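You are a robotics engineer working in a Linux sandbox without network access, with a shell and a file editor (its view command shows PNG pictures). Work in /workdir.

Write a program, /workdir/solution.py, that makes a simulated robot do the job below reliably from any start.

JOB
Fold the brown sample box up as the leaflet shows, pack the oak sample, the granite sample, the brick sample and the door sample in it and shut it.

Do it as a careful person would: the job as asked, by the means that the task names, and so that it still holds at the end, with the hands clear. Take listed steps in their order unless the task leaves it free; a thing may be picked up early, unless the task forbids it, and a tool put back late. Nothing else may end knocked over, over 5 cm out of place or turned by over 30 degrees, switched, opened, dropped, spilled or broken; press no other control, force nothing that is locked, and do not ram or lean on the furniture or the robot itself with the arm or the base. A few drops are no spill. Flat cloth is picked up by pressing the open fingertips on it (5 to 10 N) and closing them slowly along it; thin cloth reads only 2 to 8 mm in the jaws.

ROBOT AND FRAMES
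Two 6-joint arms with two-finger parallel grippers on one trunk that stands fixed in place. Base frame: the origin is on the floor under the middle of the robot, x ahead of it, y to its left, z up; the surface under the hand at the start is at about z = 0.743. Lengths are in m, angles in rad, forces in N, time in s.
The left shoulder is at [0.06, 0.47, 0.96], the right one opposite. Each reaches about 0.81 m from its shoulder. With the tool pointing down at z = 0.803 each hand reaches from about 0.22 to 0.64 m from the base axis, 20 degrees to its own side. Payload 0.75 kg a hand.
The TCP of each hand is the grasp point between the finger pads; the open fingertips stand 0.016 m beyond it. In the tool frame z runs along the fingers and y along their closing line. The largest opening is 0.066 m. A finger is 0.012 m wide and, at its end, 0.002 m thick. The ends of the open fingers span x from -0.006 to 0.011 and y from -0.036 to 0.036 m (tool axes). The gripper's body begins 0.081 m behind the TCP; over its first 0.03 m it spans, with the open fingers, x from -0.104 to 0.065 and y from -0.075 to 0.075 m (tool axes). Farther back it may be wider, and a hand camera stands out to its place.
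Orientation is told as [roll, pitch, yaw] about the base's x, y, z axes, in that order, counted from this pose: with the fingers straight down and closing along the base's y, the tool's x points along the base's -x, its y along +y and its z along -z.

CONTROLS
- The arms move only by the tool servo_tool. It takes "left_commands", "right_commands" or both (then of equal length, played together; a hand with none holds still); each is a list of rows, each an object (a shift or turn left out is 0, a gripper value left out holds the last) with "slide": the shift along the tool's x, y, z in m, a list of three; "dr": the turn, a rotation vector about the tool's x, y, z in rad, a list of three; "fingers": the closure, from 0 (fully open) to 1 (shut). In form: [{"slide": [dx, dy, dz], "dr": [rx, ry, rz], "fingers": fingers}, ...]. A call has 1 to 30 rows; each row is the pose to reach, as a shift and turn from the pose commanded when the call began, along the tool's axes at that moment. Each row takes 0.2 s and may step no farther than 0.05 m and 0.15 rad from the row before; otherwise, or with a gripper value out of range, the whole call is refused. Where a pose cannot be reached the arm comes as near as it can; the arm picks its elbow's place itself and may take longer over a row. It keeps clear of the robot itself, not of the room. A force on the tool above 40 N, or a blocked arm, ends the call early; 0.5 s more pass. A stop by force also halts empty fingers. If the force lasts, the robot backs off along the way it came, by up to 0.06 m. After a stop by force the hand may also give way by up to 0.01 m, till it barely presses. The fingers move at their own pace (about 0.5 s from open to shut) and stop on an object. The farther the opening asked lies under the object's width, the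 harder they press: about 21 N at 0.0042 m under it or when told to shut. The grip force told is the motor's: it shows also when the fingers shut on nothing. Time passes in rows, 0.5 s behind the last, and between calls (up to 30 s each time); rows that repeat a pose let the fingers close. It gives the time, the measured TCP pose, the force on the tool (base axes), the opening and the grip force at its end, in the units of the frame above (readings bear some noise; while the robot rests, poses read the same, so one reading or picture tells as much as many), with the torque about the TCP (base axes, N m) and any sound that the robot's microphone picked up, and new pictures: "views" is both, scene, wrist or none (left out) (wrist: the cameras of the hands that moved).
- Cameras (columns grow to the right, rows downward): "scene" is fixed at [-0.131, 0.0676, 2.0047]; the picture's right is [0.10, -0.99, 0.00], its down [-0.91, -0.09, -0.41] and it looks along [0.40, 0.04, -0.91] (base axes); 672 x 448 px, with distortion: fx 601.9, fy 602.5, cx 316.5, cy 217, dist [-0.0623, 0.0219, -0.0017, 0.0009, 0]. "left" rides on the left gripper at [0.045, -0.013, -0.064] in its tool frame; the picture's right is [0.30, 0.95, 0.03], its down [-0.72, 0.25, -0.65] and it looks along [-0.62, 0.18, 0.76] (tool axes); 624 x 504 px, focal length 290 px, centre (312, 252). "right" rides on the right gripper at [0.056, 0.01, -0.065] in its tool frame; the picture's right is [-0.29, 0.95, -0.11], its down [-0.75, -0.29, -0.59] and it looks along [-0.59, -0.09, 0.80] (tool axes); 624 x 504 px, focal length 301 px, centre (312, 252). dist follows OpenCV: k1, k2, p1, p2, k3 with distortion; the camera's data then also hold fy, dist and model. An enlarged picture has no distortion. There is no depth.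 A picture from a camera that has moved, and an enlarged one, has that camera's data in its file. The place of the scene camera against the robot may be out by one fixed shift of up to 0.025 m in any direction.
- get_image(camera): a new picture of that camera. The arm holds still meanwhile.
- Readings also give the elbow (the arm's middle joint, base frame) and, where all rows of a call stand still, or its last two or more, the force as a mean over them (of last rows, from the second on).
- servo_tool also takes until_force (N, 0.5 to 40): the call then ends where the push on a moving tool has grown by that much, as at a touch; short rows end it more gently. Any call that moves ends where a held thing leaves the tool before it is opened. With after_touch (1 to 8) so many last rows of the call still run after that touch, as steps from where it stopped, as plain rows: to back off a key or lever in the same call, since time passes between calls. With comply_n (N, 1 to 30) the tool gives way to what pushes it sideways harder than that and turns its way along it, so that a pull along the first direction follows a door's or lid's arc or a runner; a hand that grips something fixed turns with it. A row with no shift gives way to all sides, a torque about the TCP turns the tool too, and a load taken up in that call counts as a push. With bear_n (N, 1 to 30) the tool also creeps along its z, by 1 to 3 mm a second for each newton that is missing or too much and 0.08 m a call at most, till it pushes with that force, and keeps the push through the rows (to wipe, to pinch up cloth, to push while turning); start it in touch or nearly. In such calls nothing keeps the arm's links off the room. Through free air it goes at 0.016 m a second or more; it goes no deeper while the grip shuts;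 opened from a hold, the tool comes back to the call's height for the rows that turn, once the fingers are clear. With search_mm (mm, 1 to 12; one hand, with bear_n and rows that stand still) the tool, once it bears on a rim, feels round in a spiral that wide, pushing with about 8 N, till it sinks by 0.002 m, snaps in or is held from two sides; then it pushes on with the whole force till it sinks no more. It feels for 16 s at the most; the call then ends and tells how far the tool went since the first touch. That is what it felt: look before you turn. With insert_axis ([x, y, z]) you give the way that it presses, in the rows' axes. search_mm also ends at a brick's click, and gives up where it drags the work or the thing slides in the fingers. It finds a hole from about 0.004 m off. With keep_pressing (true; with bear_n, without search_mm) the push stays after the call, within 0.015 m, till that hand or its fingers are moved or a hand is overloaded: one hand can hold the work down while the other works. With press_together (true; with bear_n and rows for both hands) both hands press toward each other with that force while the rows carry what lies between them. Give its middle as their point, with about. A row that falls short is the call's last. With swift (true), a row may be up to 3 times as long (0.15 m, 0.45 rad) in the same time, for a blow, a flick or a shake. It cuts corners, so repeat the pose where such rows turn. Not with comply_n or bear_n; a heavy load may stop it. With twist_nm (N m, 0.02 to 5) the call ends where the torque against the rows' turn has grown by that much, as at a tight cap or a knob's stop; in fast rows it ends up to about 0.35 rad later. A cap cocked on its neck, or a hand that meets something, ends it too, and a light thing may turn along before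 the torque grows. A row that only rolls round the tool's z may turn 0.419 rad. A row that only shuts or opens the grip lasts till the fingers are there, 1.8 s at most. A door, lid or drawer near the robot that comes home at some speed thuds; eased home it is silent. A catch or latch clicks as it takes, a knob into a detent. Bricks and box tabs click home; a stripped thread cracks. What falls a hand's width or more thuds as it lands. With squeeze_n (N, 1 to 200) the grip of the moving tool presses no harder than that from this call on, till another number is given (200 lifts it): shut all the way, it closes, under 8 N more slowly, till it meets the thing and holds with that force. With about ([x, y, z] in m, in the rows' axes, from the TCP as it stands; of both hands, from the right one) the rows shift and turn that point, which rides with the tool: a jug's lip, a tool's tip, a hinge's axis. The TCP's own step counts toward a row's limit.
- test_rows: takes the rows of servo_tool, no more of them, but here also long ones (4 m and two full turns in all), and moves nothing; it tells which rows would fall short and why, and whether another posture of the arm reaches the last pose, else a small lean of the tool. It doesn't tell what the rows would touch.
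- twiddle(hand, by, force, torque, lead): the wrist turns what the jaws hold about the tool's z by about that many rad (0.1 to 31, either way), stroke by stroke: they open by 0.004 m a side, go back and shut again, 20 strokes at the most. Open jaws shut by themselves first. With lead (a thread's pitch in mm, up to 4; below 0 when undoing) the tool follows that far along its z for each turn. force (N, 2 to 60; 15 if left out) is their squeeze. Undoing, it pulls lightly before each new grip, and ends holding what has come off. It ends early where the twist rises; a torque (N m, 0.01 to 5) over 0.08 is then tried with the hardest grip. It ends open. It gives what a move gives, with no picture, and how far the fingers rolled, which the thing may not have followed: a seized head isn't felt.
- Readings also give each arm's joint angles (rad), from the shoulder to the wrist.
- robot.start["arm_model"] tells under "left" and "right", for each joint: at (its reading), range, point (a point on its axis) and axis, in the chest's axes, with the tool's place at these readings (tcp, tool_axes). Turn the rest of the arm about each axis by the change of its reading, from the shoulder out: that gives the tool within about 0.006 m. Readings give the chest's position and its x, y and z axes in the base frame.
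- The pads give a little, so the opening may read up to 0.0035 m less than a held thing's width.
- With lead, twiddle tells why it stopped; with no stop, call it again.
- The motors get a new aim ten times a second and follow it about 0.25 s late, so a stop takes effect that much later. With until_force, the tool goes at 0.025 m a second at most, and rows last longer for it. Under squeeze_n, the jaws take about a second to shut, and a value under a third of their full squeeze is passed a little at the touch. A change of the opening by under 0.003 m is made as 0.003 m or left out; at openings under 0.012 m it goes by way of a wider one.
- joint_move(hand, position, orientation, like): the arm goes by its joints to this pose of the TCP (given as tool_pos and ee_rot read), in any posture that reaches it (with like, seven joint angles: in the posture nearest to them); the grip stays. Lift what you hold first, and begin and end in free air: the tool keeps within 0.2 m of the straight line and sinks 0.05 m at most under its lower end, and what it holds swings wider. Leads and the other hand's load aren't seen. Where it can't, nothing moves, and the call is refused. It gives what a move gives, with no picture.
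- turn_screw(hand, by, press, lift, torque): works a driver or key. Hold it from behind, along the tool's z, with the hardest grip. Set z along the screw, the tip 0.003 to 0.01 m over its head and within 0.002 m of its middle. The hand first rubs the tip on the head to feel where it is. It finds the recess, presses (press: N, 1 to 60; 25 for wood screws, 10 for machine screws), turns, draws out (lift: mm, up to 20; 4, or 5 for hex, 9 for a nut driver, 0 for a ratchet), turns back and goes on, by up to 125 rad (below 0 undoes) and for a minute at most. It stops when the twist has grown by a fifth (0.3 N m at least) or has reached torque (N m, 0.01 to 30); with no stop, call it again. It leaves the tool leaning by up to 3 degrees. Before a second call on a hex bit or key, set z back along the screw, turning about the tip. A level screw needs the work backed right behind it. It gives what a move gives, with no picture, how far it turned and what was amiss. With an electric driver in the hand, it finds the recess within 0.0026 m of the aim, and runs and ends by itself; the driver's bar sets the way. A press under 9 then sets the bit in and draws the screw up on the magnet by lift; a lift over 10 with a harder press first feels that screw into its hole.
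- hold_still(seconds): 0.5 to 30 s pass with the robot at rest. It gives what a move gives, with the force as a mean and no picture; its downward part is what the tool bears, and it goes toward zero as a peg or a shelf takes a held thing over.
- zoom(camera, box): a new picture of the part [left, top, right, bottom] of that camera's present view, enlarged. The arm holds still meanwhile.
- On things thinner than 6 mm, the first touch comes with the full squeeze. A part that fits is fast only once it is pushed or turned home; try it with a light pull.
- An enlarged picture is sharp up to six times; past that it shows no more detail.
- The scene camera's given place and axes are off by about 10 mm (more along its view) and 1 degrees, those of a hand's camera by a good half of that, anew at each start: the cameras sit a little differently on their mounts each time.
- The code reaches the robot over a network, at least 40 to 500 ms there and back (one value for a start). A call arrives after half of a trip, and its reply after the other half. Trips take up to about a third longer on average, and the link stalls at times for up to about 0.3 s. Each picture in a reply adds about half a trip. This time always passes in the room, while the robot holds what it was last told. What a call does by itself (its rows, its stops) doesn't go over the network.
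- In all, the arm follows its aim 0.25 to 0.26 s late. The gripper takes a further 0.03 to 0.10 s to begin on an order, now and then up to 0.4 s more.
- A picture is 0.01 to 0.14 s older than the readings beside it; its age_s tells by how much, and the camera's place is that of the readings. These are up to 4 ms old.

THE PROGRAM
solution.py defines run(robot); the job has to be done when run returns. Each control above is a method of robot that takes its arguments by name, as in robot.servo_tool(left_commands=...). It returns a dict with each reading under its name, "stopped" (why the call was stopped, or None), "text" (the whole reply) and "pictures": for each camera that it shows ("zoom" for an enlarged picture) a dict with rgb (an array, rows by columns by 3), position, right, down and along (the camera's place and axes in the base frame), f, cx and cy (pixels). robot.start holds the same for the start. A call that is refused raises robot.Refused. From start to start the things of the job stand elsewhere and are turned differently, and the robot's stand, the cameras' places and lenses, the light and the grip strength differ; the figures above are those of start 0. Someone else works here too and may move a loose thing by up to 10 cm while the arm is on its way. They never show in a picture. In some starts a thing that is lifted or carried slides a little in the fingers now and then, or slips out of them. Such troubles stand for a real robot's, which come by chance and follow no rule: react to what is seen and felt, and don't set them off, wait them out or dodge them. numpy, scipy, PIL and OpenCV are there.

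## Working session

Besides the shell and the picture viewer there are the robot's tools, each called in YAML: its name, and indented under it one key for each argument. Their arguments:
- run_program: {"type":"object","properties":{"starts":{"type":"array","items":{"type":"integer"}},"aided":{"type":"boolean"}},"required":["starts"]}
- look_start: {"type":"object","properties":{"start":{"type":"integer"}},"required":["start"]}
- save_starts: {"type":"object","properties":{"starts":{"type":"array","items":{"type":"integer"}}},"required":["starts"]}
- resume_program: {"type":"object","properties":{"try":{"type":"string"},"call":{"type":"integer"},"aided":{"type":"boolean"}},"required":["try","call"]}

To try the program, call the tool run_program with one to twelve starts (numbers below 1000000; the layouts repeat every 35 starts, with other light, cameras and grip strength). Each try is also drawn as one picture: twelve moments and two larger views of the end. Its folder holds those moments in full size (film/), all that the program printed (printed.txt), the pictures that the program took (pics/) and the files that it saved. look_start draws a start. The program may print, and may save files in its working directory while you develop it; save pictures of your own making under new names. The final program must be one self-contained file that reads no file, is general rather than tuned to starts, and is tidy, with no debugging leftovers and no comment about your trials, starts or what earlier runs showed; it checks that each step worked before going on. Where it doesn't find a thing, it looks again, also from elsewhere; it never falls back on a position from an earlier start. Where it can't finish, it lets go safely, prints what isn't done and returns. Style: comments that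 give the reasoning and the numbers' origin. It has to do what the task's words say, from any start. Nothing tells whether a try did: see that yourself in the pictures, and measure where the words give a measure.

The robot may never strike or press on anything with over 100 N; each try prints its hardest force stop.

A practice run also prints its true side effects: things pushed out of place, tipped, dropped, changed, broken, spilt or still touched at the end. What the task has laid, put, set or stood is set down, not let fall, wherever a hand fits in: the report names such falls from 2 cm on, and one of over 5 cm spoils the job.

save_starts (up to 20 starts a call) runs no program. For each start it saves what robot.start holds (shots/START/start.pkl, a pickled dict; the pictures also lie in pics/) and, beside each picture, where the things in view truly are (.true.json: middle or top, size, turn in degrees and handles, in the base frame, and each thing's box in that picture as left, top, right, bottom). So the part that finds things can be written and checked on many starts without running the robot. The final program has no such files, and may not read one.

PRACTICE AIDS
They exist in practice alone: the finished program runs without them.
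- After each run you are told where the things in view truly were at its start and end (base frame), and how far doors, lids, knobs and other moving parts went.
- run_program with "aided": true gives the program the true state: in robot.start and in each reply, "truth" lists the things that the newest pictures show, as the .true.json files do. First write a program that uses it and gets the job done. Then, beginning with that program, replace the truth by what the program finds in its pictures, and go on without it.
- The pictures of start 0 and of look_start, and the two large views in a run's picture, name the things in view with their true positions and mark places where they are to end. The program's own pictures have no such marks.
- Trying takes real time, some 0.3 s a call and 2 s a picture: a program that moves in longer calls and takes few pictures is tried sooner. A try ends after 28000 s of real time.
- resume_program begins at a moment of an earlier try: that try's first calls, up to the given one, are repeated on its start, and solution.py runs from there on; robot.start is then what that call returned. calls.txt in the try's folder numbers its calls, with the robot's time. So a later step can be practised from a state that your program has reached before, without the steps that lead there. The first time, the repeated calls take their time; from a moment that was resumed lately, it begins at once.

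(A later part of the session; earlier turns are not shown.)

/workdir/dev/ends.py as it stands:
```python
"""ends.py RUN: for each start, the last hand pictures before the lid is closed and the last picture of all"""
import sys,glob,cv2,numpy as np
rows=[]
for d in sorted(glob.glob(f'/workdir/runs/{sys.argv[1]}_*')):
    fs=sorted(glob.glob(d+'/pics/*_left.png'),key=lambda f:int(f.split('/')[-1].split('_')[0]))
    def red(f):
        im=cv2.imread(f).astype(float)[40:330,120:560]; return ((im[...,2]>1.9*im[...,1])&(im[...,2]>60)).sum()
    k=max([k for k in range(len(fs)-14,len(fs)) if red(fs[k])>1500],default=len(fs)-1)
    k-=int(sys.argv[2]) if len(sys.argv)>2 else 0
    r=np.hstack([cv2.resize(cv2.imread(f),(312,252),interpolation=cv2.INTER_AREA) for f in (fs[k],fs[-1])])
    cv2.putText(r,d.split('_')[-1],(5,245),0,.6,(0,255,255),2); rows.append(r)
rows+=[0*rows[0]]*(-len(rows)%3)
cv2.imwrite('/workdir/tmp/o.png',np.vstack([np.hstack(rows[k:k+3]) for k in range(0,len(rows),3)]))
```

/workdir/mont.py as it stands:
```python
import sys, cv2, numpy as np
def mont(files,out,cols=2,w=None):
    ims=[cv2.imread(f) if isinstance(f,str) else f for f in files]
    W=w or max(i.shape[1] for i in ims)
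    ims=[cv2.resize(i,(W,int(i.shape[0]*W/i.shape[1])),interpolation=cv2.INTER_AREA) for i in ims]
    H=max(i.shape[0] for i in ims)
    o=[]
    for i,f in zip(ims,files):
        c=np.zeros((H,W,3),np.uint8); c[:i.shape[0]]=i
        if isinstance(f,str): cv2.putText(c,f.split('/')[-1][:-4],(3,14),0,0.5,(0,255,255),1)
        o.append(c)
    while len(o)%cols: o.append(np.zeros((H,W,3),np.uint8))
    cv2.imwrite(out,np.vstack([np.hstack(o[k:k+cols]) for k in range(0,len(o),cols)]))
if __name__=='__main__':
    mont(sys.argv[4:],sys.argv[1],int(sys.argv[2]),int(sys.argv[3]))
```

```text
truly, parts that move: brown sample box left side turns from 90 (shut) to 0 (open) degrees: 0 at the start, 0 to 143.6 on the way, 89.7 at the end; brown sample box left front ear turns from 90 (shut) to 0 (open) degrees: -0 at the start, -16.6 to 141.4 on the way, 89.6 at the end; brown sample box left back ear turns from 90 (shut) to 0 (open) degrees: 0 at the start, -16.8 to 147.6 on the way, 89.5 at the end; brown sample box front wall turns from 90 (shut) to 0 (open) degrees: -0 at the start, -0.1 to 91.3 on the way, 89.6 at the end; brown sample box back wall turns from 90 (shut) to 0 (open) degrees: -0 at the start, -2.3 to 90.5 on the way, 87.9 at the end; brown sample box wall top turns from 90 (shut) to 0 (open) degrees: -0 at the start, -0 to 97.4 on the way, 81.4 at the end; brown sample box inner wall turns from 90 (shut) to 0 (open) degrees: -0 at the start, -0 to 108.7 on the way, 97.7 at the end; brown sample box right side turns from 90 (shut) to 0 (open) degrees: 0 at the start, 0 to 145.2 on the way, 89.7 at the end
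Setback while trying to fold the tuck: stopped in row 1 (left hand): the force on the tool passed its limit at 40 N (the readings are from after the stop); the commanded pose is now the measured one.
Setback while trying to pack sample 1 of 4: the fingers have not got hold of a sample.
The box is folded, packed and shut.

start 202: the program ran to its end; ended at 2755 s after 1009 calls; force stops 0; side effects: none; picture: runs/107_start202/film.png
truly, at the start (base frame, m): brown sample box middle [0.373, 0.164, 0.733], turned 32.0 degrees; oak sample middle [0.368, -0.169, 0.743], turned -42.0 degrees; brown sample box inside top [0.372, 0.165, 0.734], turned 32.0 degrees; granite sample middle [0.54, -0.174, 0.741], turned -141.0 degrees; brick sample middle [0.28, -0.088, 0.741], turned -79.0 degrees; door sample middle [0.51, -0.03, 0.74], turned 177.0 degrees; brown sample box left side middle [0.267, 0.098, 0.733], turned to 0.0 degrees (shut 90.0, open 0.0); brown sample box left front ear middle [0.325, 0.007, 0.733], turned to -0.0 degrees (shut 90.0, open 0.0); brown sample box front wall middle [0.431, 0.071, 0.733], turned to -0.0 degrees (shut 90.0, open 0.0); brown sample box back wall middle [0.315, 0.256, 0.733], turned to -0.0 degrees (shut 90.0, open 0.0); brown sample box left back ear middle [0.211, 0.189, 0.733], turned to 0.0 degrees (shut 90.0, open 0.0); brown sample box wall top middle [0.447, 0.045, 0.733], turned to -0.0 degrees (shut 90.0, open 0.0); brown sample box inner wall middle [0.463, 0.019, 0.733], turned to -0.0 degrees (shut 90.0, open 0.0); brown sample box right side middle [0.478, 0.23, 0.733], turned to 0.0 degrees (shut 90.0, open 0.0); brown sample box right front ear middle [0.535, 0.138, 0.733], turned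 to -0.0 degrees (shut 90.0, open 0.0); brown sample box right back ear middle [0.421, 0.321, 0.733], turned to 0.0 degrees (shut 90.0, open 0.0)
truly, at the end (base frame, m): brown sample box middle [0.379, 0.267, 0.733], turned 15.0 degrees; brown sample box left back ear middle [0.293, 0.325, 0.76], turned to 89.5 degrees (shut 90.0, open 0.0); brown sample box back wall middle [0.357, 0.346, 0.76], turned to 87.9 degrees (shut 90.0, open 0.0); brown sample box lid middle [0.377, 0.273, 0.784], turned to 94.5 degrees (shut 90.0, open 0.0); brown sample box left lid wing middle [0.291, 0.247, 0.763], turned to 96.6 degrees (shut 90.0, open 0.0); brown sample box left side middle [0.285, 0.241, 0.76], turned to 89.7 degrees (shut 90.0, open 0.0); brown sample box right lid wing middle [0.464, 0.294, 0.763], turned to 98.0 degrees (shut 90.0, open 0.0); brown sample box right side middle [0.472, 0.292, 0.76], turned to 89.7 degrees (shut 90.0, open 0.0); brown sample box wall top middle [0.399, 0.191, 0.788], turned to 82.0 degrees (shut 90.0, open 0.0); brown sample box lid flap middle [0.397, 0.199, 0.758], turned to 85.3 degrees (shut 90.0, open 0.0); brown sample box inner wall middle [0.398, 0.194, 0.761], turned to 97.1 degrees (shut 90.0, open 0.0); brown sample box front wall middle [0.4, 0.188, 0.76], turned to 89.5 degrees (shut 90.0, open 0.0); air scrubber switch middle [0.436, -0.414, 0.603], turned to -0.0 degrees (shut 0.0, open 50.0)
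truly, parts that move: brown sample box left side turns from 90 (shut) to 0 (open) degrees: 0 at the start, 0 to 145.6 on the way, 89.7 at the end; brown sample box left front ear turns from 90 (shut) to 0 (open) degrees: -0 at the start, -21.7 to 141.6 on the way, 89.6 at the end; brown sample box front wall turns from 90 (shut) to 0 (open) degrees: -0 at the start, -0.3 to 91.4 on the way, 89.5 at the end; brown sample box back wall turns from 90 (shut) to 0 (open) degrees: -0 at the start, -2 to 91 on the way, 87.9 at the end; brown sample box left back ear turns from 90 (shut) to 0 (open) degrees: 0 at the start, -22 to 149.8 on the way, 89.5 at the end; brown sample box wall top turns from 90 (shut) to 0 (open) degrees: -0 at the start, -0 to 98.4 on the way, 82 at the end; brown sample box inner wall turns from 90 (shut) to 0 (open) degrees: -0 at the start, -0 to 108.5 on the way, 97.1 at the end; brown sample box right side turns from 90 (shut) to 0 (open) degrees: 0 at the start, 0 to 144.9 on the way, 89.7 at the end
Setback while trying to pack sample 1 of 4: the fingers have not got hold of a sample.
The box is folded, packed and shut.

start 203: the program ran to its end; ended at 2704 s after 1148 calls; force stops 0; side effects: none; picture: runs/107_start203/film.png
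truly, at the start (base frame, m): brown sample box middle [0.34, 0.213, 0.749], turned 13.0 degrees; oak sample middle [0.411, -0.035, 0.759], turned 60.0 degrees; brown sample box inside top [0.34, 0.215, 0.75], turned 13.0 degrees; granite sample middle [0.569, 0.099, 0.757], turned 90.0 degrees; brick sample middle [0.605, -0.038, 0.757], turned -9.0 degrees; door sample middle [0.39, -0.158, 0.756], turned -95.0 degrees; brown sample box front wall middle [0.364, 0.107, 0.749], turned to -0.0 degrees (shut 90.0, open 0.0); brown sample box right side middle [0.461, 0.24, 0.749], turned to 0.0 degrees (shut 90.0, open 0.0); brown sample box wall top middle [0.371, 0.076, 0.749], turned to -0.0 degrees (shut 90.0, open 0.0); brown sample box right front ear middle [0.485, 0.135, 0.749], turned to -0.0 degrees (shut 90.0, open 0.0); brown sample box back wall middle [0.316, 0.32, 0.749], turned to -0.0 degrees (shut 90.0, open 0.0); brown sample box inner wall middle [0.377, 0.047, 0.749], turned to -0.0 degrees (shut 90.0, open 0.0); brown sample box left side middle [0.219, 0.186, 0.749], turned to 0.0 degrees (shut 90.0, open 0.0); brown sample box right back ear middle [0.437, 0.345, 0.749], turned to 0.0 degrees (shut 90.0, open 0.0); brown sample box left front ear middle [0.243, 0.081, 0.749], turned to -0.0 degrees (shut 90.0, open 0.0); brown sample box left back ear middle [0.195, 0.291, 0.749], turned to 0.0 degrees (shut 90.0, open 0.0)
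truly, at the end (base frame, m): brown sample box left back ear middle [0.315, 0.356, 0.777], turned to 89.8 degrees (shut 90.0, open 0.0); brown sample box back wall middle [0.378, 0.379, 0.777], turned to 87.9 degrees (shut 90.0, open 0.0); brown sample box lid middle [0.399, 0.306, 0.801], turned to 94.5 degrees (shut 90.0, open 0.0); brown sample box left lid wing middle [0.311, 0.279, 0.779], turned to 90.7 degrees (shut 90.0, open 0.0); brown sample box left side middle [0.307, 0.273, 0.777], turned to 89.7 degrees (shut 90.0, open 0.0); brown sample box wall top middle [0.422, 0.223, 0.805], turned to 82.4 degrees (shut 90.0, open 0.0); brown sample box right side middle [0.494, 0.325, 0.777], turned to 89.7 degrees (shut 90.0, open 0.0); brown sample box lid flap middle [0.419, 0.231, 0.775], turned to 85.3 degrees (shut 90.0, open 0.0); brown sample box inner wall middle [0.421, 0.227, 0.778], turned to 96.8 degrees (shut 90.0, open 0.0); brown sample box front wall middle [0.423, 0.22, 0.777], turned to 89.5 degrees (shut 90.0, open 0.0); leaflet middle [0.638, 0.402, 0.88], turned -70.0 degrees
truly, parts that move: brown sample box front wall turns from 90 (shut) to 0 (open) degrees: -0 at the start, -0.4 to 90.7 on the way, 89.5 at the end; brown sample box right side turns from 90 (shut) to 0 (open) degrees: 0 at the start, 0 to 146.5 on the way, 89.7 at the end; brown sample box wall top turns from 90 (shut) to 0 (open) degrees: -0 at the start, -0 to 97.7 on the way, 82.4 at the end; brown sample box right front ear turns from 90 (shut) to 0 (open) degrees: -0 at the start, -24.2 to 140.9 on the way, 89.6 at the end; brown sample box back wall turns from 90 (shut) to 0 (open) degrees: -0 at the start, -37.1 to 89.6 on the way, 87.9 at the end; brown sample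 box inner wall turns from 90 (shut) to 0 (open) degrees: -0 at the start, -0 to 108.8 on the way, 96.8 at the end; brown sample box left side turns from 90 (shut) to 0 (open) degrees: 0 at the start, 0 to 144.7 on the way, 89.7 at the end; brown sample box right back ear turns from 90 (shut) to 0 (open) degrees: 0 at the start, -24.5 to 148.3 on the way, 89.8 at the end
The box is folded, packed and shut.

start 204: the program ran to its end; ended at 2475 s after 996 calls; force stops 0; side effects: none; picture: runs/107_start204/film.png
truly, at the start (base frame, m): brown sample box middle [0.402, 0.101, 0.736], turned -7.0 degrees; oak sample middle [0.569, -0.093, 0.746], turned -177.0 degrees; brown sample box inside top [0.402, 0.103, 0.737], turned -7.0 degrees; granite sample middle [0.326, -0.187, 0.745], turned 92.0 degrees; brick sample middle [0.439, -0.227, 0.744], turned -95.0 degrees; door sample middle [0.669, -0.227, 0.743], turned -106.0 degrees; brown sample box left side middle [0.279, 0.116, 0.736], turned to 0.0 degrees (shut 90.0, open 0.0); brown sample box front wall middle [0.388, -0.007, 0.736], turned to -0.0 degrees (shut 90.0, open 0.0); brown sample box left front ear middle [0.265, 0.01, 0.736], turned to -0.0 degrees (shut 90.0, open 0.0); brown sample box wall top middle [0.384, -0.038, 0.736], turned to -0.0 degrees (shut 90.0, open 0.0); brown sample box back wall middle [0.415, 0.209, 0.736], turned to -0.0 degrees (shut 90.0, open 0.0); brown sample box left back ear middle [0.292, 0.223, 0.736], turned to 0.0 degrees (shut 90.0, open 0.0); brown sample box inner wall middle [0.381, -0.068, 0.736], turned to -0.0 degrees (shut 90.0, open 0.0); brown sample box right side middle [0.525, 0.086, 0.736], turned to 0.0 degrees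 (shut 90.0, open 0.0); brown sample box right front ear middle [0.511, -0.021, 0.736], turned to -0.0 degrees (shut 90.0, open 0.0); brown sample box right back ear middle [0.538, 0.192, 0.736], turned to 0.0 degrees (shut 90.0, open 0.0)
truly, at the end (base frame, m): brown sample box inside top [0.412, 0.258, 0.737], turned -10.0 degrees; brown sample box left lid wing middle [0.324, 0.276, 0.766], turned to 96.2 degrees (shut 90.0, open 0.0); brown sample box left side middle [0.316, 0.272, 0.763], turned to 89.7 degrees (shut 90.0, open 0.0); brown sample box back wall middle [0.425, 0.338, 0.763], turned to 87.9 degrees (shut 90.0, open 0.0); brown sample box lid middle [0.413, 0.263, 0.787], turned to 94.6 degrees (shut 90.0, open 0.0); brown sample box wall top middle [0.398, 0.179, 0.791], turned to 83.0 degrees (shut 90.0, open 0.0); brown sample box lid flap middle [0.4, 0.187, 0.761], turned to 85.2 degrees (shut 90.0, open 0.0); brown sample box inner wall middle [0.399, 0.183, 0.764], turned to 96.2 degrees (shut 90.0, open 0.0); brown sample box front wall middle [0.398, 0.176, 0.763], turned to 89.5 degrees (shut 90.0, open 0.0); brown sample box right lid wing middle [0.5, 0.246, 0.766], turned to 97.6 degrees (shut 90.0, open 0.0); brown sample box right side middle [0.507, 0.24, 0.763], turned to 89.7 degrees (shut 90.0, open 0.0); air scrubber switch middle [0.444, -0.474, 0.606], turned to -0.0 degrees (shut 0.0, open 50.0)
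truly, parts that move: brown sample box left side turns from 90 (shut) to 0 (open) degrees: 0 at the start, 0 to 145.9 on the way, 89.7 at the end; brown sample box front wall turns from 90 (shut) to 0 (open) degrees: -0 at the start, -0.8 to 91.3 on the way, 89.5 at the end; brown sample box left front ear turns from 90 (shut) to 0 (open) degrees: -0 at the start, -22.6 to 142.1 on the way, 89.6 at the end; brown sample box wall top turns from 90 (shut) to 0 (open) degrees: -0 at the start, -0 to 97.5 on the way, 83 at the end; brown sample box back wall turns from 90 (shut) to 0 (open) degrees: -0 at the start, -2 to 90.5 on the way, 87.9 at the end; brown sample box left back ear turns from 90 (shut) to 0 (open) degrees: 0 at the start, -22.9 to 148.7 on the way, 89.7 at the end; brown sample box inner wall turns from 90 (shut) to 0 (open) degrees: -0 at the start, -0.2 to 108.5 on the way, 96.2 at the end; brown sample box right side turns from 90 (shut) to 0 (open) degrees: 0 at the start, 0 to 146.3 on the way, 89.7 at the end
Setback while trying to pack sample 2 of 4: stopped in row 10 (right hand): the held thing left the tool; the commanded pose is now the measured one.
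The box is folded, packed and shut.

start 205: the program ran to its end; ended at 2784 s after 1118 calls; force stops 0; side effects: none; picture: runs/107_start205/film.png
truly, at the start (base frame, m): brown sample box middle [0.486, 0.172, 0.746], turned -11.0 degrees; oak sample middle [0.555, -0.172, 0.755], turned -116.0 degrees; brown sample box inside top [0.486, 0.174, 0.748], turned -11.0 degrees; granite sample middle [0.48, -0.077, 0.755], turned -155.0 degrees; brick sample middle [0.383, -0.135, 0.754], turned -47.0 degrees; door sample middle [0.267, -0.035, 0.754], turned 151.0 degrees; brown sample box left front ear middle [0.344, 0.09, 0.746], turned to -0.0 degrees (shut 90.0, open 0.0); brown sample box left side middle [0.364, 0.196, 0.746], turned to 0.0 degrees (shut 90.0, open 0.0); brown sample box front wall middle [0.465, 0.065, 0.746], turned to -0.0 degrees (shut 90.0, open 0.0); brown sample box wall top middle [0.459, 0.034, 0.746], turned to -0.0 degrees (shut 90.0, open 0.0); brown sample box left back ear middle [0.385, 0.301, 0.746], turned to 0.0 degrees (shut 90.0, open 0.0); brown sample box inner wall middle [0.453, 0.005, 0.746], turned to -0.0 degrees (shut 90.0, open 0.0); brown sample box back wall middle [0.507, 0.279, 0.746], turned to -0.0 degrees (shut 90.0, open 0.0); brown sample box right front ear middle [0.587, 0.043, 0.746], turned to -0.0 degrees (shut 90.0, open 0.0); brown sample box right side middle [0.608, 0.148, 0.746], turned to 0.0 degrees (shut 90.0, open 0.0); brown sample box left lid wing middle [0.416, 0.406, 0.746], turned to 0.0 degrees (shut 90.0, open 0.0)
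truly, at the end (base frame, m): brown sample box left lid wing middle [0.372, 0.29, 0.777], turned to 93.4 degrees (shut 90.0, open 0.0); brown sample box left side middle [0.365, 0.287, 0.774], turned to 89.7 degrees (shut 90.0, open 0.0); brown sample box back wall middle [0.481, 0.34, 0.774], turned to 87.9 degrees (shut 90.0, open 0.0); brown sample box lid middle [0.46, 0.267, 0.798], turned to 94.6 degrees (shut 90.0, open 0.0); brown sample box wall top middle [0.436, 0.185, 0.802], turned to 84.3 degrees (shut 90.0, open 0.0); brown sample box lid flap middle [0.439, 0.193, 0.772], turned to 85.2 degrees (shut 90.0, open 0.0); brown sample box inner wall middle [0.437, 0.188, 0.775], turned to 94.9 degrees (shut 90.0, open 0.0); brown sample box front wall middle [0.435, 0.182, 0.774], turned to 89.5 degrees (shut 90.0, open 0.0); air scrubber switch middle [0.258, -0.325, 0.617], turned to -0.0 degrees (shut 0.0, open 50.0); brown sample box right lid wing middle [0.544, 0.24, 0.777], turned to 99.5 degrees (shut 90.0, open 0.0); brown sample box right side middle [0.551, 0.234, 0.774], turned to 89.7 degrees (shut 90.0, open 0.0)
truly, parts that move: brown sample box left front ear turns from 90 (shut) to 0 (open) degrees: -0 at the start, -18.2 to 141.7 on the way, 89.6 at the end; brown sample box left side turns from 90 (shut) to 0 (open) degrees: 0 at the start, 0 to 144.3 on the way, 89.7 at the end; brown sample box front wall turns from 90 (shut) to 0 (open) degrees: -0 at the start, -0.2 to 91.2 on the way, 89.5 at the end; brown sample box wall top turns from 90 (shut) to 0 (open) degrees: -0 at the start, -0 to 98.2 on the way, 84.3 at the end; brown sample box left back ear turns from 90 (shut) to 0 (open) degrees: 0 at the start, -18.4 to 147.7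 on the way, 89.6 at the end; brown sample box inner wall turns from 90 (shut) to 0 (open) degrees: -0 at the start, -0 to 108.8 on the way, 94.9 at the end; brown sample box back wall turns from 90 (shut) to 0 (open) degrees: -0 at the start, -1.9 to 90.5 on the way, 87.9 at the end; brown sample box right front ear turns from 90 (shut) to 0 (open) degrees: -0 at the start, -23.5 to 139.3 on the way, 89.6 at the end
Setback while trying to pack sample 3 of 4: stopped in row 6 (right hand): the held thing left the tool; the commanded pose is now the measured one.
The box is folded, packed and shut.

start 206: the program ran to its end; ended at 2917 s after 1058 calls; force stops 0; side effects: none; picture: runs/107_start206/film.png
truly, at the start (base frame, m): brown sample box middle [0.396, 0.287, 0.736], turned 5.0 degrees; oak sample middle [0.386, 0.015, 0.745], turned -123.0 degrees; brown sample box inside top [0.396, 0.289, 0.737], turned 5.0 degrees; granite sample middle [0.47, 0.042, 0.744], turned 107.0 degrees; brick sample middle [0.471, -0.089, 0.745], turned -33.0 degrees; door sample middle [0.277, -0.057, 0.743], turned -39.0 degrees; brown sample box back wall middle [0.387, 0.396, 0.736], turned to -0.0 degrees (shut 90.0, open 0.0); brown sample box left side middle [0.272, 0.277, 0.736], turned to 0.0 degrees (shut 90.0, open 0.0); brown sample box left back ear middle [0.264, 0.385, 0.736], turned to 0.0 degrees (shut 90.0, open 0.0); brown sample box front wall middle [0.405, 0.178, 0.736], turned to -0.0 degrees (shut 90.0, open 0.0); brown sample box right side middle [0.52, 0.297, 0.736], turned to 0.0 degrees (shut 90.0, open 0.0); brown sample box left front ear middle [0.281, 0.17, 0.736], turned to -0.0 degrees (shut 90.0, open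 0.0); brown sample box wall top middle [0.407, 0.148, 0.736], turned to -0.0 degrees (shut 90.0, open 0.0); brown sample box right back ear middle [0.511, 0.404, 0.736], turned to 0.0 degrees (shut 90.0, open 0.0); brown sample box lid middle [0.379, 0.5, 0.736], turned to 0.0 degrees (shut 90.0, open 0.0); brown sample box inner wall middle [0.41, 0.117, 0.736], turned to -0.0 degrees (shut 90.0, open 0.0)
truly, at the end (base frame, m): brown sample box middle [0.383, 0.259, 0.736], turned 15.0 degrees; brown sample box left back ear middle [0.297, 0.317, 0.763], turned to 89.5 degrees (shut 90.0, open 0.0); brown sample box back wall middle [0.361, 0.339, 0.763], turned to 87.8 degrees (shut 90.0, open 0.0); brown sample box lid middle [0.381, 0.266, 0.788], turned to 94.3 degrees (shut 90.0, open 0.0); brown sample box left lid wing middle [0.294, 0.239, 0.766], turned to 93.6 degrees (shut 90.0, open 0.0); brown sample box left side middle [0.29, 0.234, 0.763], turned to 89.7 degrees (shut 90.0, open 0.0); brown sample box right lid wing middle [0.468, 0.287, 0.767], turned to 97.1 degrees (shut 90.0, open 0.0); brown sample box right side middle [0.476, 0.285, 0.763], turned to 89.7 degrees (shut 90.0, open 0.0); brown sample box wall top middle [0.404, 0.184, 0.791], turned to 86.4 degrees (shut 90.0, open 0.0); brown sample box lid flap middle [0.402, 0.192, 0.762], turned to 85.5 degrees (shut 90.0, open 0.0); brown sample box inner wall middle [0.403, 0.187, 0.764], turned to 92.8 degrees (shut 90.0, open 0.0); brown sample box front wall middle [0.405, 0.18, 0.763], turned to 89.5 degrees (shut 90.0, open 0.0); air scrubber switch middle [0.469, -0.293, 0.606], turned to -0.0 degrees (shut 0.0, open 50.0)
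truly, parts that move: brown sample box back wall turns from 90 (shut) to 0 (open) degrees: -0 at the start, -2 to 90.8 on the way, 87.8 at the end; brown sample box left side turns from 90 (shut) to 0 (open) degrees: 0 at the start, 0 to 142.2 on the way, 89.7 at the end; brown sample box left back ear turns from 90 (shut) to 0 (open) degrees: 0 at the start, -12.8 to 144.7 on the way, 89.5 at the end; brown sample box front wall turns from 90 (shut) to 0 (open) degrees: -0 at the start, -4.5 to 91.3 on the way, 89.5 at the end; brown sample box right side turns from 90 (shut) to 0 (open) degrees: 0 at the start, 0 to 146.3 on the way, 89.7 at the end; brown sample box left front ear turns from 90 (shut) to 0 (open) degrees: -0 at the start, -12.6 to 140.7 on the way, 89.6 at the end; brown sample box wall top turns from 90 (shut) to 0 (open) degrees: -0 at the start, -0 to 98.1 on the way, 86.4 at the end; brown sample box right back ear turns from 90 (shut) to 0 (open) degrees: 0 at the start, -23.9 to 149.5 on the way, 89.5 at the end
The box is folded, packed and shut.

start 207: the program ran to its end; ended at 2585 s after 899 calls; force stops 0; side effects: none; picture: runs/107_start207/film.png
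truly, at the start (base frame, m): brown sample box middle [0.363, 0.147, 0.744], turned -8.0 degrees; oak sample middle [0.282, -0.277, 0.753], turned 162.0 degrees; brown sample box inside top [0.363, 0.149, 0.745], turned -8.0 degrees; granite sample middle [0.419, -0.258, 0.753], turned -177.0 degrees; brick sample middle [0.225, -0.134, 0.753], turned -112.0 degrees; door sample middle [0.504, -0.164, 0.751], turned -144.0 degrees; brown sample box front wall middle [0.348, 0.039, 0.744], turned to -0.0 degrees (shut 90.0, open 0.0); brown sample box wall top middle [0.344, 0.008, 0.744], turned to -0.0 degrees (shut 90.0, open 0.0); brown sample box inner wall middle [0.34, -0.022, 0.744], turned to -0.0 degrees (shut 90.0, open 0.0); brown sample box left front ear middle [0.225, 0.058, 0.744], turned to -0.0 degrees (shut 90.0, open 0.0); brown sample box right front ear middle [0.471, 0.023, 0.744], turned to -0.0 degrees (shut 90.0, open 0.0); brown sample box left side middle [0.24, 0.164, 0.744], turned to -0.0 degrees (shut 90.0, open 0.0); brown sample box right side middle [0.486, 0.13, 0.744], turned to 0.0 degrees (shut 90.0, open 0.0); brown sample box back wall middle [0.378, 0.255, 0.744], turned to -0.0 degrees (shut 90.0, open 0.0); brown sample box left back ear middle [0.255, 0.271, 0.744], turned to 0.0 degrees (shut 90.0, open 0.0); brown sample box right back ear middle [0.501, 0.236, 0.744], turned to 0.0 degrees (shut 90.0, open 0.0)
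truly, at the end (base frame, m): brown sample box middle [0.391, 0.282, 0.744], turned 16.0 degrees; brown sample box left back ear middle [0.305, 0.339, 0.771], turned to 89.7 degrees (shut 90.0, open 0.0); brown sample box back wall middle [0.369, 0.362, 0.771], turned to 88.0 degrees (shut 90.0, open 0.0); brown sample box lid middle [0.389, 0.289, 0.795], turned to 94.5 degrees (shut 90.0, open 0.0); brown sample box left lid wing middle [0.304, 0.262, 0.774], turned to 96.6 degrees (shut 90.0, open 0.0); brown sample box left side middle [0.298, 0.256, 0.771], turned to 89.6 degrees (shut 90.0, open 0.0); brown sample box right side middle [0.484, 0.309, 0.771], turned to 89.7 degrees (shut 90.0, open 0.0); brown sample box wall top middle [0.413, 0.207, 0.799], turned to 82.8 degrees (shut 90.0, open 0.0); brown sample box left front ear middle [0.348, 0.188, 0.771], turned to 89.6 degrees (shut 90.0, open 0.0); brown sample box lid flap middle [0.411, 0.215, 0.769], turned to 85.4 degrees (shut 90.0, open 0.0); brown sample box inner wall middle [0.412, 0.21, 0.772], turned to 96.4 degrees (shut 90.0, open 0.0); brown sample box front wall middle [0.414, 0.204, 0.771], turned to 89.5 degrees (shut 90.0, open 0.0); air scrubber switch middle [0.353, -0.524, 0.614], turned to -0.0 degrees (shut 0.0, open 50.0)
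truly, parts that move: brown sample box front wall turns from 90 (shut) to 0 (open) degrees: -0 at the start, -0.3 to 91 on the way, 89.5 at the end; brown sample box wall top turns from 90 (shut) to 0 (open) degrees: -0 at the start, -0 to 97.5 on the way, 82.8 at the end; brown sample box inner wall turns from 90 (shut) to 0 (open) degrees: -0 at the start, -0.1 to 110.5 on the way, 96.4 at the end; brown sample box left front ear turns from 90 (shut) to 0 (open) degrees: -0 at the start, -21.3 to 141 on the way, 89.6 at the end; brown sample box right front ear turns from 90 (shut) to 0 (open) degrees: -0 at the start, -20.6 to 140.3 on the way, 89.6 at the end; brown sample box left side turns from 90 (shut) to 0 (open) degrees: -0 at the start, -0 to 145.4 on the way, 89.6 at the end; brown sample box right side turns from 90 (shut) to 0 (open) degrees: 0 at the start, 0 to 145.2 on the way, 89.7 at the end; brown sample box back wall turns from 90 (shut) to 0 (open) degrees: -0 at the start, -2 to 90.6 on the way, 88 at the end
The box is folded, packed and shut.

start 208: the program ran to its end; ended at 3171 s after 1269 calls; force stops 3, the hardest at 47 N; side effects: none; picture: runs/107_start208/film.png
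truly, at the start (base frame, m): brown sample box middle [0.37, 0.107, 0.751], turned 0.0 degrees; oak sample middle [0.447, -0.18, 0.761], turned -116.0 degrees; brown sample box inside top [0.37, 0.109, 0.752], turned 0.0 degrees; granite sample middle [0.33, -0.168, 0.759], turned 35.0 degrees; brick sample middle [0.541, -0.134, 0.759], turned -31.0 degrees; door sample middle [0.445, -0.306, 0.759], turned 79.0 degrees; brown sample box left side middle [0.246, 0.106, 0.751], turned to 0.0 degrees (shut 90.0, open 0.0); brown sample box left front ear middle [0.247, -0.002, 0.751], turned to -0.0 degrees (shut 90.0, open 0.0); brown sample box left back ear middle [0.245, 0.213, 0.751], turned to 0.0 degrees (shut 90.0, open 0.0); brown sample box front wall middle [0.371, -0.002, 0.751], turned to -0.0 degrees (shut 90.0, open 0.0); brown sample box inner wall middle [0.371, -0.064, 0.751], turned to -0.0 degrees (shut 90.0, open 0.0); brown sample box wall top middle [0.371, -0.033, 0.751], turned to -0.0 degrees (shut 90.0, open 0.0); brown sample box back wall middle [0.369, 0.216, 0.751], turned to -0.0 degrees (shut 90.0, open 0.0); brown sample box right side middle [0.494, 0.108, 0.751], turned to 0.0 degrees (shut 90.0, open 0.0); brown sample box left lid wing middle [0.255, 0.323, 0.751], turned to 0.0 degrees (shut 90.0, open 0.0); brown sample box right front ear middle [0.495, 0.0, 0.751], turned to -0.0 degrees (shut 90.0, open 0.0)
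truly, at the end (base frame, m): brown sample box middle [0.334, 0.069, 0.751], turned 13.0 degrees; oak sample middle [0.303, 0.029, 0.764], turned 18.0 degrees; brown sample box inside top [0.334, 0.071, 0.752], turned 13.0 degrees; granite sample middle [0.379, 0.056, 0.762], turned 12.0 degrees; brick sample middle [0.364, 0.105, 0.762], turned 9.0 degrees; door sample middle [0.286, 0.085, 0.762], turned -166.0 degrees; brown sample box lid flap middle [0.321, 0.129, 0.948], turned to 63.3 degrees (shut 90.0, open 0.0); brown sample box left lid wing middle [0.229, 0.126, 0.866], turned to 95.7 degrees (shut 90.0, open 0.0); brown sample box wall top middle [0.352, -0.007, 0.806], turned to 90.4 degrees (shut 90.0, open 0.0); brown sample box lid middle [0.312, 0.167, 0.868], turned to 52.6 degrees (shut 90.0, open 0.0); brown sample box front wall middle [0.353, -0.01, 0.778], turned to 89.5 degrees (shut 90.0, open 0.0); brown sample box inner wall middle [0.351, -0.003, 0.779], turned to 88.9 degrees (shut 90.0, open 0.0); brown sample box right side middle [0.429, 0.091, 0.778], turned to 89.3 degrees (shut 90.0, open 0.0); brown sample box right lid wing middle [0.408, 0.167, 0.866], turned to 86.7 degrees (shut 90.0, open 0.0); brown sample box left side middle [0.24, 0.048, 0.778], turned to 89.5 degrees (shut 90.0, open 0.0); brown sample box left front ear middle [0.286, -0.022, 0.778], turned to 89.6 degrees (shut 90.0, open 0.0)
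truly, parts that move: brown sample box left side turns from 90 (shut) to 0 (open) degrees: 0 at the start, 0 to 145.4 on the way, 89.5 at the end; brown sample box left front ear turns from 90 (shut) to 0 (open) degrees: -0 at the start, -21.2 to 141 on the way, 89.6 at the end; brown sample box left back ear turns from 90 (shut) to 0 (open) degrees: 0 at the start, -21.5 to 148.4 on the way, 88.3 at the end; brown sample box front wall turns from 90 (shut) to 0 (open) degrees: -0 at the start, -0.9 to 91.3 on the way, 89.5 at the end; brown sample box inner wall turns from 90 (shut) to 0 (open) degrees: -0 at the start, -0 to 108.8 on the way, 88.9 at the end; brown sample box wall top turns from 90 (shut) to 0 (open) degrees: -0 at the start, -0 to 97.5 on the way, 90.4 at the end; brown sample box back wall turns from 90 (shut) to 0 (open) degrees: -0 at the start, -2 to 90.5 on the way, 39.1 at the end; brown sample box right side turns from 90 (shut) to 0 (open) degrees: 0 at the start, 0 to 145.4 on the way, 89.3 at the end
Setback while trying to pack sample 2 of 4: stopped in row 7 (left hand): the held thing left the tool; the commanded pose is now the measured one.
Setback while trying to shut the lid: the lid does not stay shut.
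Setback while trying to shut the lid: the tuck has landed on the front wall.
Setback while trying to shut the lid: the lid does not stay shut.
Setback while trying to shut the lid: stopped in row 3 (left hand): the force on the tool passed its limit at 44 N (the readings are from after the stop); the commanded pose is now the measured one.
Setback while trying to shut the lid: stopped in row 10 (left hand): the force on the tool passed its limit at 47 N (the readings are from after the stop); the commanded pose is now the measured one.
Setback while trying to shut the lid: stopped in row 10 (left hand): the force on the tool passed its limit at 44 N (the readings are from after the stop); the commanded pose is now the measured one.
Gave up, because stopped in row 10 (left hand): the force on the tool passed its limit at 44 N (the readings are from after the stop); the commanded pose is now the measured one.  Not done: shut the lid, take the hands away.

start 209: the program ran to its end; ended at 2524 s after 1027 calls; force stops 0; side effects: none; picture: runs/107_start209/film.png
truly, at the start (base frame, m): brown sample box middle [0.39, 0.179, 0.751], turned 17.0 degrees; oak sample middle [0.618, -0.045, 0.76], turned -159.0 degrees; brown sample box inside top [0.39, 0.18, 0.752], turned 17.0 degrees; granite sample middle [0.503, -0.076, 0.76], turned -37.0 degrees; brick sample middle [0.362, -0.17, 0.759], turned -167.0 degrees; door sample middle [0.33, -0.064, 0.758], turned -74.0 degrees; brown sample box left side middle [0.271, 0.143, 0.751], turned to 0.0 degrees (shut 90.0, open 0.0); brown sample box left front ear middle [0.302, 0.04, 0.751], turned to -0.0 degrees (shut 90.0, open 0.0); brown sample box front wall middle [0.422, 0.074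, 0.751], turned to -0.0 degrees (shut 90.0, open 0.0); brown sample box wall top middle [0.431, 0.044, 0.751], turned to -0.0 degrees (shut 90.0, open 0.0); brown sample box left back ear middle [0.241, 0.246, 0.751], turned to 0.0 degrees (shut 90.0, open 0.0); brown sample box inner wall middle [0.439, 0.015, 0.751], turned to -0.0 degrees (shut 90.0, open 0.0); brown sample box back wall middle [0.359, 0.283, 0.751], turned to -0.0 degrees (shut 90.0, open 0.0); brown sample box right side middle [0.509, 0.214, 0.751], turned to 0.0 degrees (shut 90.0, open 0.0); brown sample box right front ear middle [0.54, 0.111, 0.751], turned to -0.0 degrees (shut 90.0, open 0.0); brown sample box right back ear middle [0.478, 0.317, 0.751], turned to 0.0 degrees (shut 90.0, open 0.0)
truly, at the end (base frame, m): brown sample box middle [0.401, 0.278, 0.751], turned 16.0 degrees; brown sample box left back ear middle [0.315, 0.335, 0.779], turned to 89.5 degrees (shut 90.0, open 0.0); brown sample box back wall middle [0.379, 0.357, 0.779], turned to 87.8 degrees (shut 90.0, open 0.0); brown sample box lid middle [0.399, 0.284, 0.803], turned to 94.6 degrees (shut 90.0, open 0.0); brown sample box left lid wing middle [0.312, 0.257, 0.781], turned to 92.5 degrees (shut 90.0, open 0.0); brown sample box left side middle [0.308, 0.251, 0.779], turned to 89.7 degrees (shut 90.0, open 0.0); brown sample box right side middle [0.494, 0.304, 0.779], turned to 90.1 degrees (shut 90.0, open 0.0); brown sample box wall top middle [0.423, 0.202, 0.807], turned to 82.0 degrees (shut 90.0, open 0.0); brown sample box left front ear middle [0.358, 0.184, 0.779], turned to 89.6 degrees (shut 90.0, open 0.0); brown sample box lid flap middle [0.42, 0.21, 0.776], turned to 85.3 degrees (shut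 90.0, open 0.0); brown sample box inner wall middle [0.422, 0.206, 0.78], turned to 97.1 degrees (shut 90.0, open 0.0); brown sample box front wall middle [0.423, 0.199, 0.779], turned to 89.5 degrees (shut 90.0, open 0.0); air scrubber switch middle [0.516, -0.362, 0.622], turned to -0.0 degrees (shut 0.0, open 50.0); leaflet middle [0.67, 0.28, 0.882], turned -85.0 degrees
truly, parts that move: brown sample box left side turns from 90 (shut) to 0 (open) degrees: 0 at the start, 0 to 144.9 on the way, 89.7 at the end; brown sample box left front ear turns from 90 (shut) to 0 (open) degrees: -0 at the start, -19.7 to 140.8 on the way, 89.6 at the end; brown sample box front wall turns from 90 (shut) to 0 (open) degrees: -0 at the start, -0.1 to 91.1 on the way, 89.5 at the end; brown sample box wall top turns from 90 (shut) to 0 (open) degrees: -0 at the start, -0 to 97.6 on the way, 82 at the end; brown sample box left back ear turns from 90 (shut) to 0 (open) degrees: 0 at the start, -20 to 148.1 on the way, 89.5 at the end; brown sample box inner wall turns from 90 (shut) to 0 (open) degrees: -0 at the start, -0 to 110.5 on the way, 97.1 at the end; brown sample box back wall turns from 90 (shut) to 0 (open) degrees: -0 at the start, -2 to 90.7 on the way, 87.8 at the end; brown sample box right side turns from 90 (shut) to 0 (open) degrees: 0 at the start, 0 to 146.4 on the way, 90.1 at the end
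The box is folded, packed and shut.

start 210: the program ran to its end; ended at 2601 s after 1072 calls; force stops 0; side effects: none; picture: runs/107_start210/film.png
truly, at the start (base frame, m): brown sample box middle [0.335, 0.189, 0.745], turned 25.0 degrees; oak sample middle [0.542, -0.071, 0.755], turned 105.0 degrees; brown sample box inside top [0.335, 0.191, 0.746], turned 25.0 degrees; granite sample middle [0.396, -0.039, 0.754], turned -169.0 degrees; brick sample middle [0.283, -0.191, 0.753], turned 15.0 degrees; door sample middle [0.421, -0.134, 0.753], turned 32.0 degrees; brown sample box front wall middle [0.382, 0.09, 0.745], turned to -0.0 degrees (shut 90.0, open 0.0); brown sample box right side middle [0.448, 0.242, 0.745], turned to 0.0 degrees (shut 90.0, open 0.0); brown sample box wall top middle [0.395, 0.062, 0.745], turned to -0.0 degrees (shut 90.0, open 0.0); brown sample box right front ear middle [0.493, 0.144, 0.745], turned to -0.0 degrees (shut 90.0, open 0.0); brown sample box back wall middle [0.289, 0.288, 0.745], turned to -0.0 degrees (shut 90.0, open 0.0); brown sample box inner wall middle [0.407, 0.035, 0.745], turned to -0.0 degrees (shut 90.0, open 0.0); brown sample box left side middle [0.223, 0.137, 0.745], turned to 0.0 degrees (shut 90.0, open 0.0); brown sample box right back ear middle [0.402, 0.339, 0.745], turned to 0.0 degrees (shut 90.0, open 0.0); brown sample box left front ear middle [0.268, 0.039, 0.745], turned to -0.0 degrees (shut 90.0, open 0.0); brown sample box left back ear middle [0.177, 0.234, 0.745], turned to 0.0 degrees (shut 90.0, open 0.0)
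truly, at the end (base frame, m): brown sample box middle [0.378, 0.267, 0.745], turned 15.0 degrees; brown sample box left back ear middle [0.293, 0.326, 0.772], turned to 89.5 degrees (shut 90.0, open 0.0); brown sample box back wall middle [0.357, 0.347, 0.772], turned to 87.8 degrees (shut 90.0, open 0.0); brown sample box lid middle [0.377, 0.274, 0.797], turned to 94.3 degrees (shut 90.0, open 0.0); brown sample box left lid wing middle [0.29, 0.248, 0.775], turned to 93.9 degrees (shut 90.0, open 0.0); brown sample box left side middle [0.285, 0.242, 0.772], turned to 89.7 degrees (shut 90.0, open 0.0); brown sample box right side middle [0.472, 0.292, 0.772], turned to 89.7 degrees (shut 90.0, open 0.0); brown sample box wall top middle [0.399, 0.191, 0.8], turned to 82.1 degrees (shut 90.0, open 0.0); brown sample box lid flap middle [0.397, 0.2, 0.771], turned to 85.5 degrees (shut 90.0, open 0.0); brown sample box inner wall middle [0.398, 0.195, 0.773], turned to 97.1 degrees (shut 90.0, open 0.0); brown sample box front wall middle [0.4, 0.188, 0.772], turned to 89.5 degrees (shut 90.0, open 0.0); leaflet middle [0.641, 0.374, 0.876], turned -75.0 degrees; air scrubber switch middle [0.489, -0.359, 0.615], turned to -0.0 degrees (shut 0.0, open 50.0)
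truly, parts that move: brown sample box front wall turns from 90 (shut) to 0 (open) degrees: -0 at the start, -0.4 to 91.1 on the way, 89.5 at the end; brown sample box right side turns from 90 (shut) to 0 (open) degrees: 0 at the start, 0 to 145.7 on the way, 89.7 at the end; brown sample box wall top turns from 90 (shut) to 0 (open) degrees: -0 at the start, -0 to 97.8 on the way, 82.1 at the end; brown sample box right front ear turns from 90 (shut) to 0 (open) degrees: -0 at the start, -21.9 to 142.4 on the way, 89.6 at the end; brown sample box back wall turns from 90 (shut) to 0 (open) degrees: -0 at the start, -2 to 90.5 on the way, 87.8 at the end; brown sample box inner wall turns from 90 (shut) to 0 (open) degrees: -0 at the start, -0 to 109.5 on the way, 97.1 at the end; brown sample box left side turns from 90 (shut) to 0 (open) degrees: 0 at the start, 0 to 145.3 on the way, 89.7 at the end; brown sample box right back ear turns from 90 (shut) to 0 (open) degrees: 0 at the start, -22.2 to 146.9 on the way, 89.5 at the end
The box is folded, packed and shut.
```

```bash
cd /workdir && cp solution.py tmp/sol_107.py; rm -rf tmp/src_107; cp -r src tmp/src_107; python3 dev/ends.py 107 1; ls runs/107_start208/pics/*.png | sed 's/.*\///; s/.png//' | sort -n | tail -50 | tr '\n' ' '
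```

```text
1087_left 1089_left 1091_left 1093_left 1095_left 1097_left 1099_left 1126_left 1128_left 1130_left 1132_left 1135_left 1143_left 1145_left 1148_left 1152_left 1154_left 1187_left 1189_left 1191_left 1193_left 1195_left 1197_left 1199_left 1201_left 1206_left 1233_left 1235_left 1237_left 1239_left 1241_left 1248_left 1250_left 1253_left 1257_left 1259_left 1261_left 1263_left 1292_left 1294_left 1296_left 1298_left 1302_left 1310_left 1312_left 1316_left 1319_left 1321_left 1323_left 1325_left 
```

View /workdir/tmp/o.png

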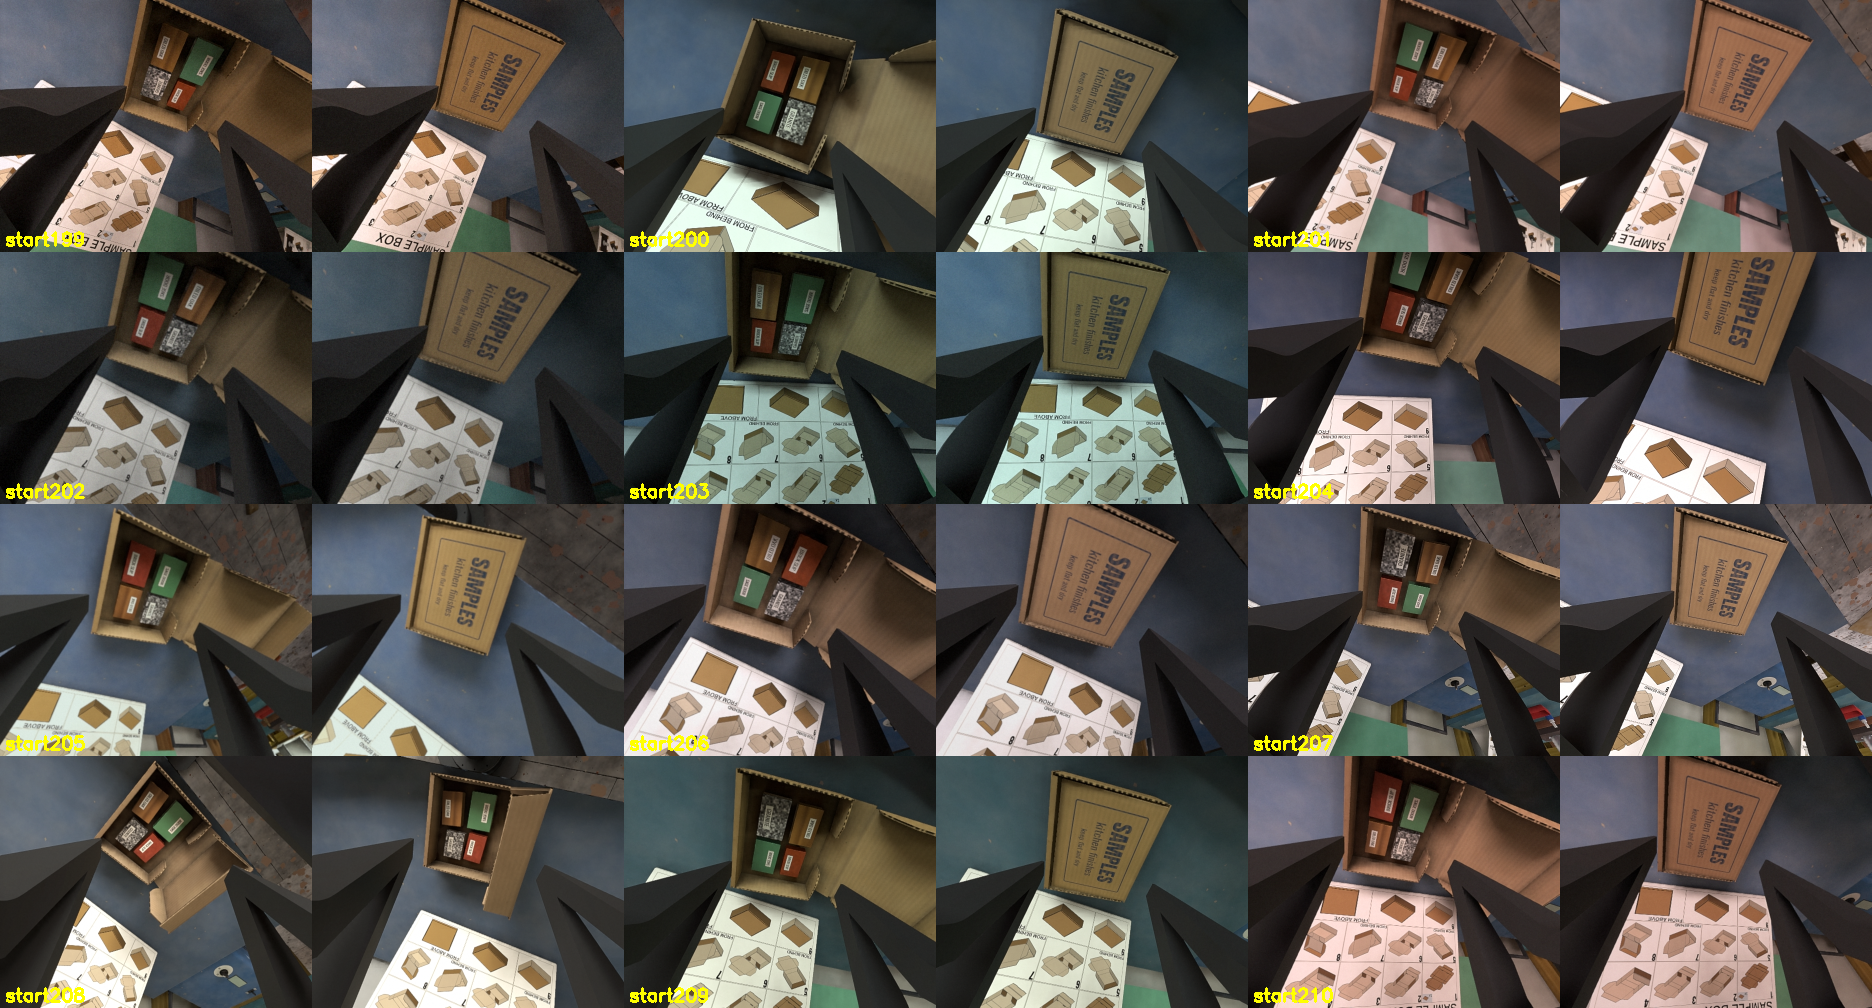

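```bash
cd /workdir && python3 -c "
from mont import *
mont(['runs/107_start208/pics/%d_left.png'%n for n in (1095,1097,1099,1126,1128,1130,1187,1189)],'tmp/o.png',4,420)"
```

```text
(no output)
```

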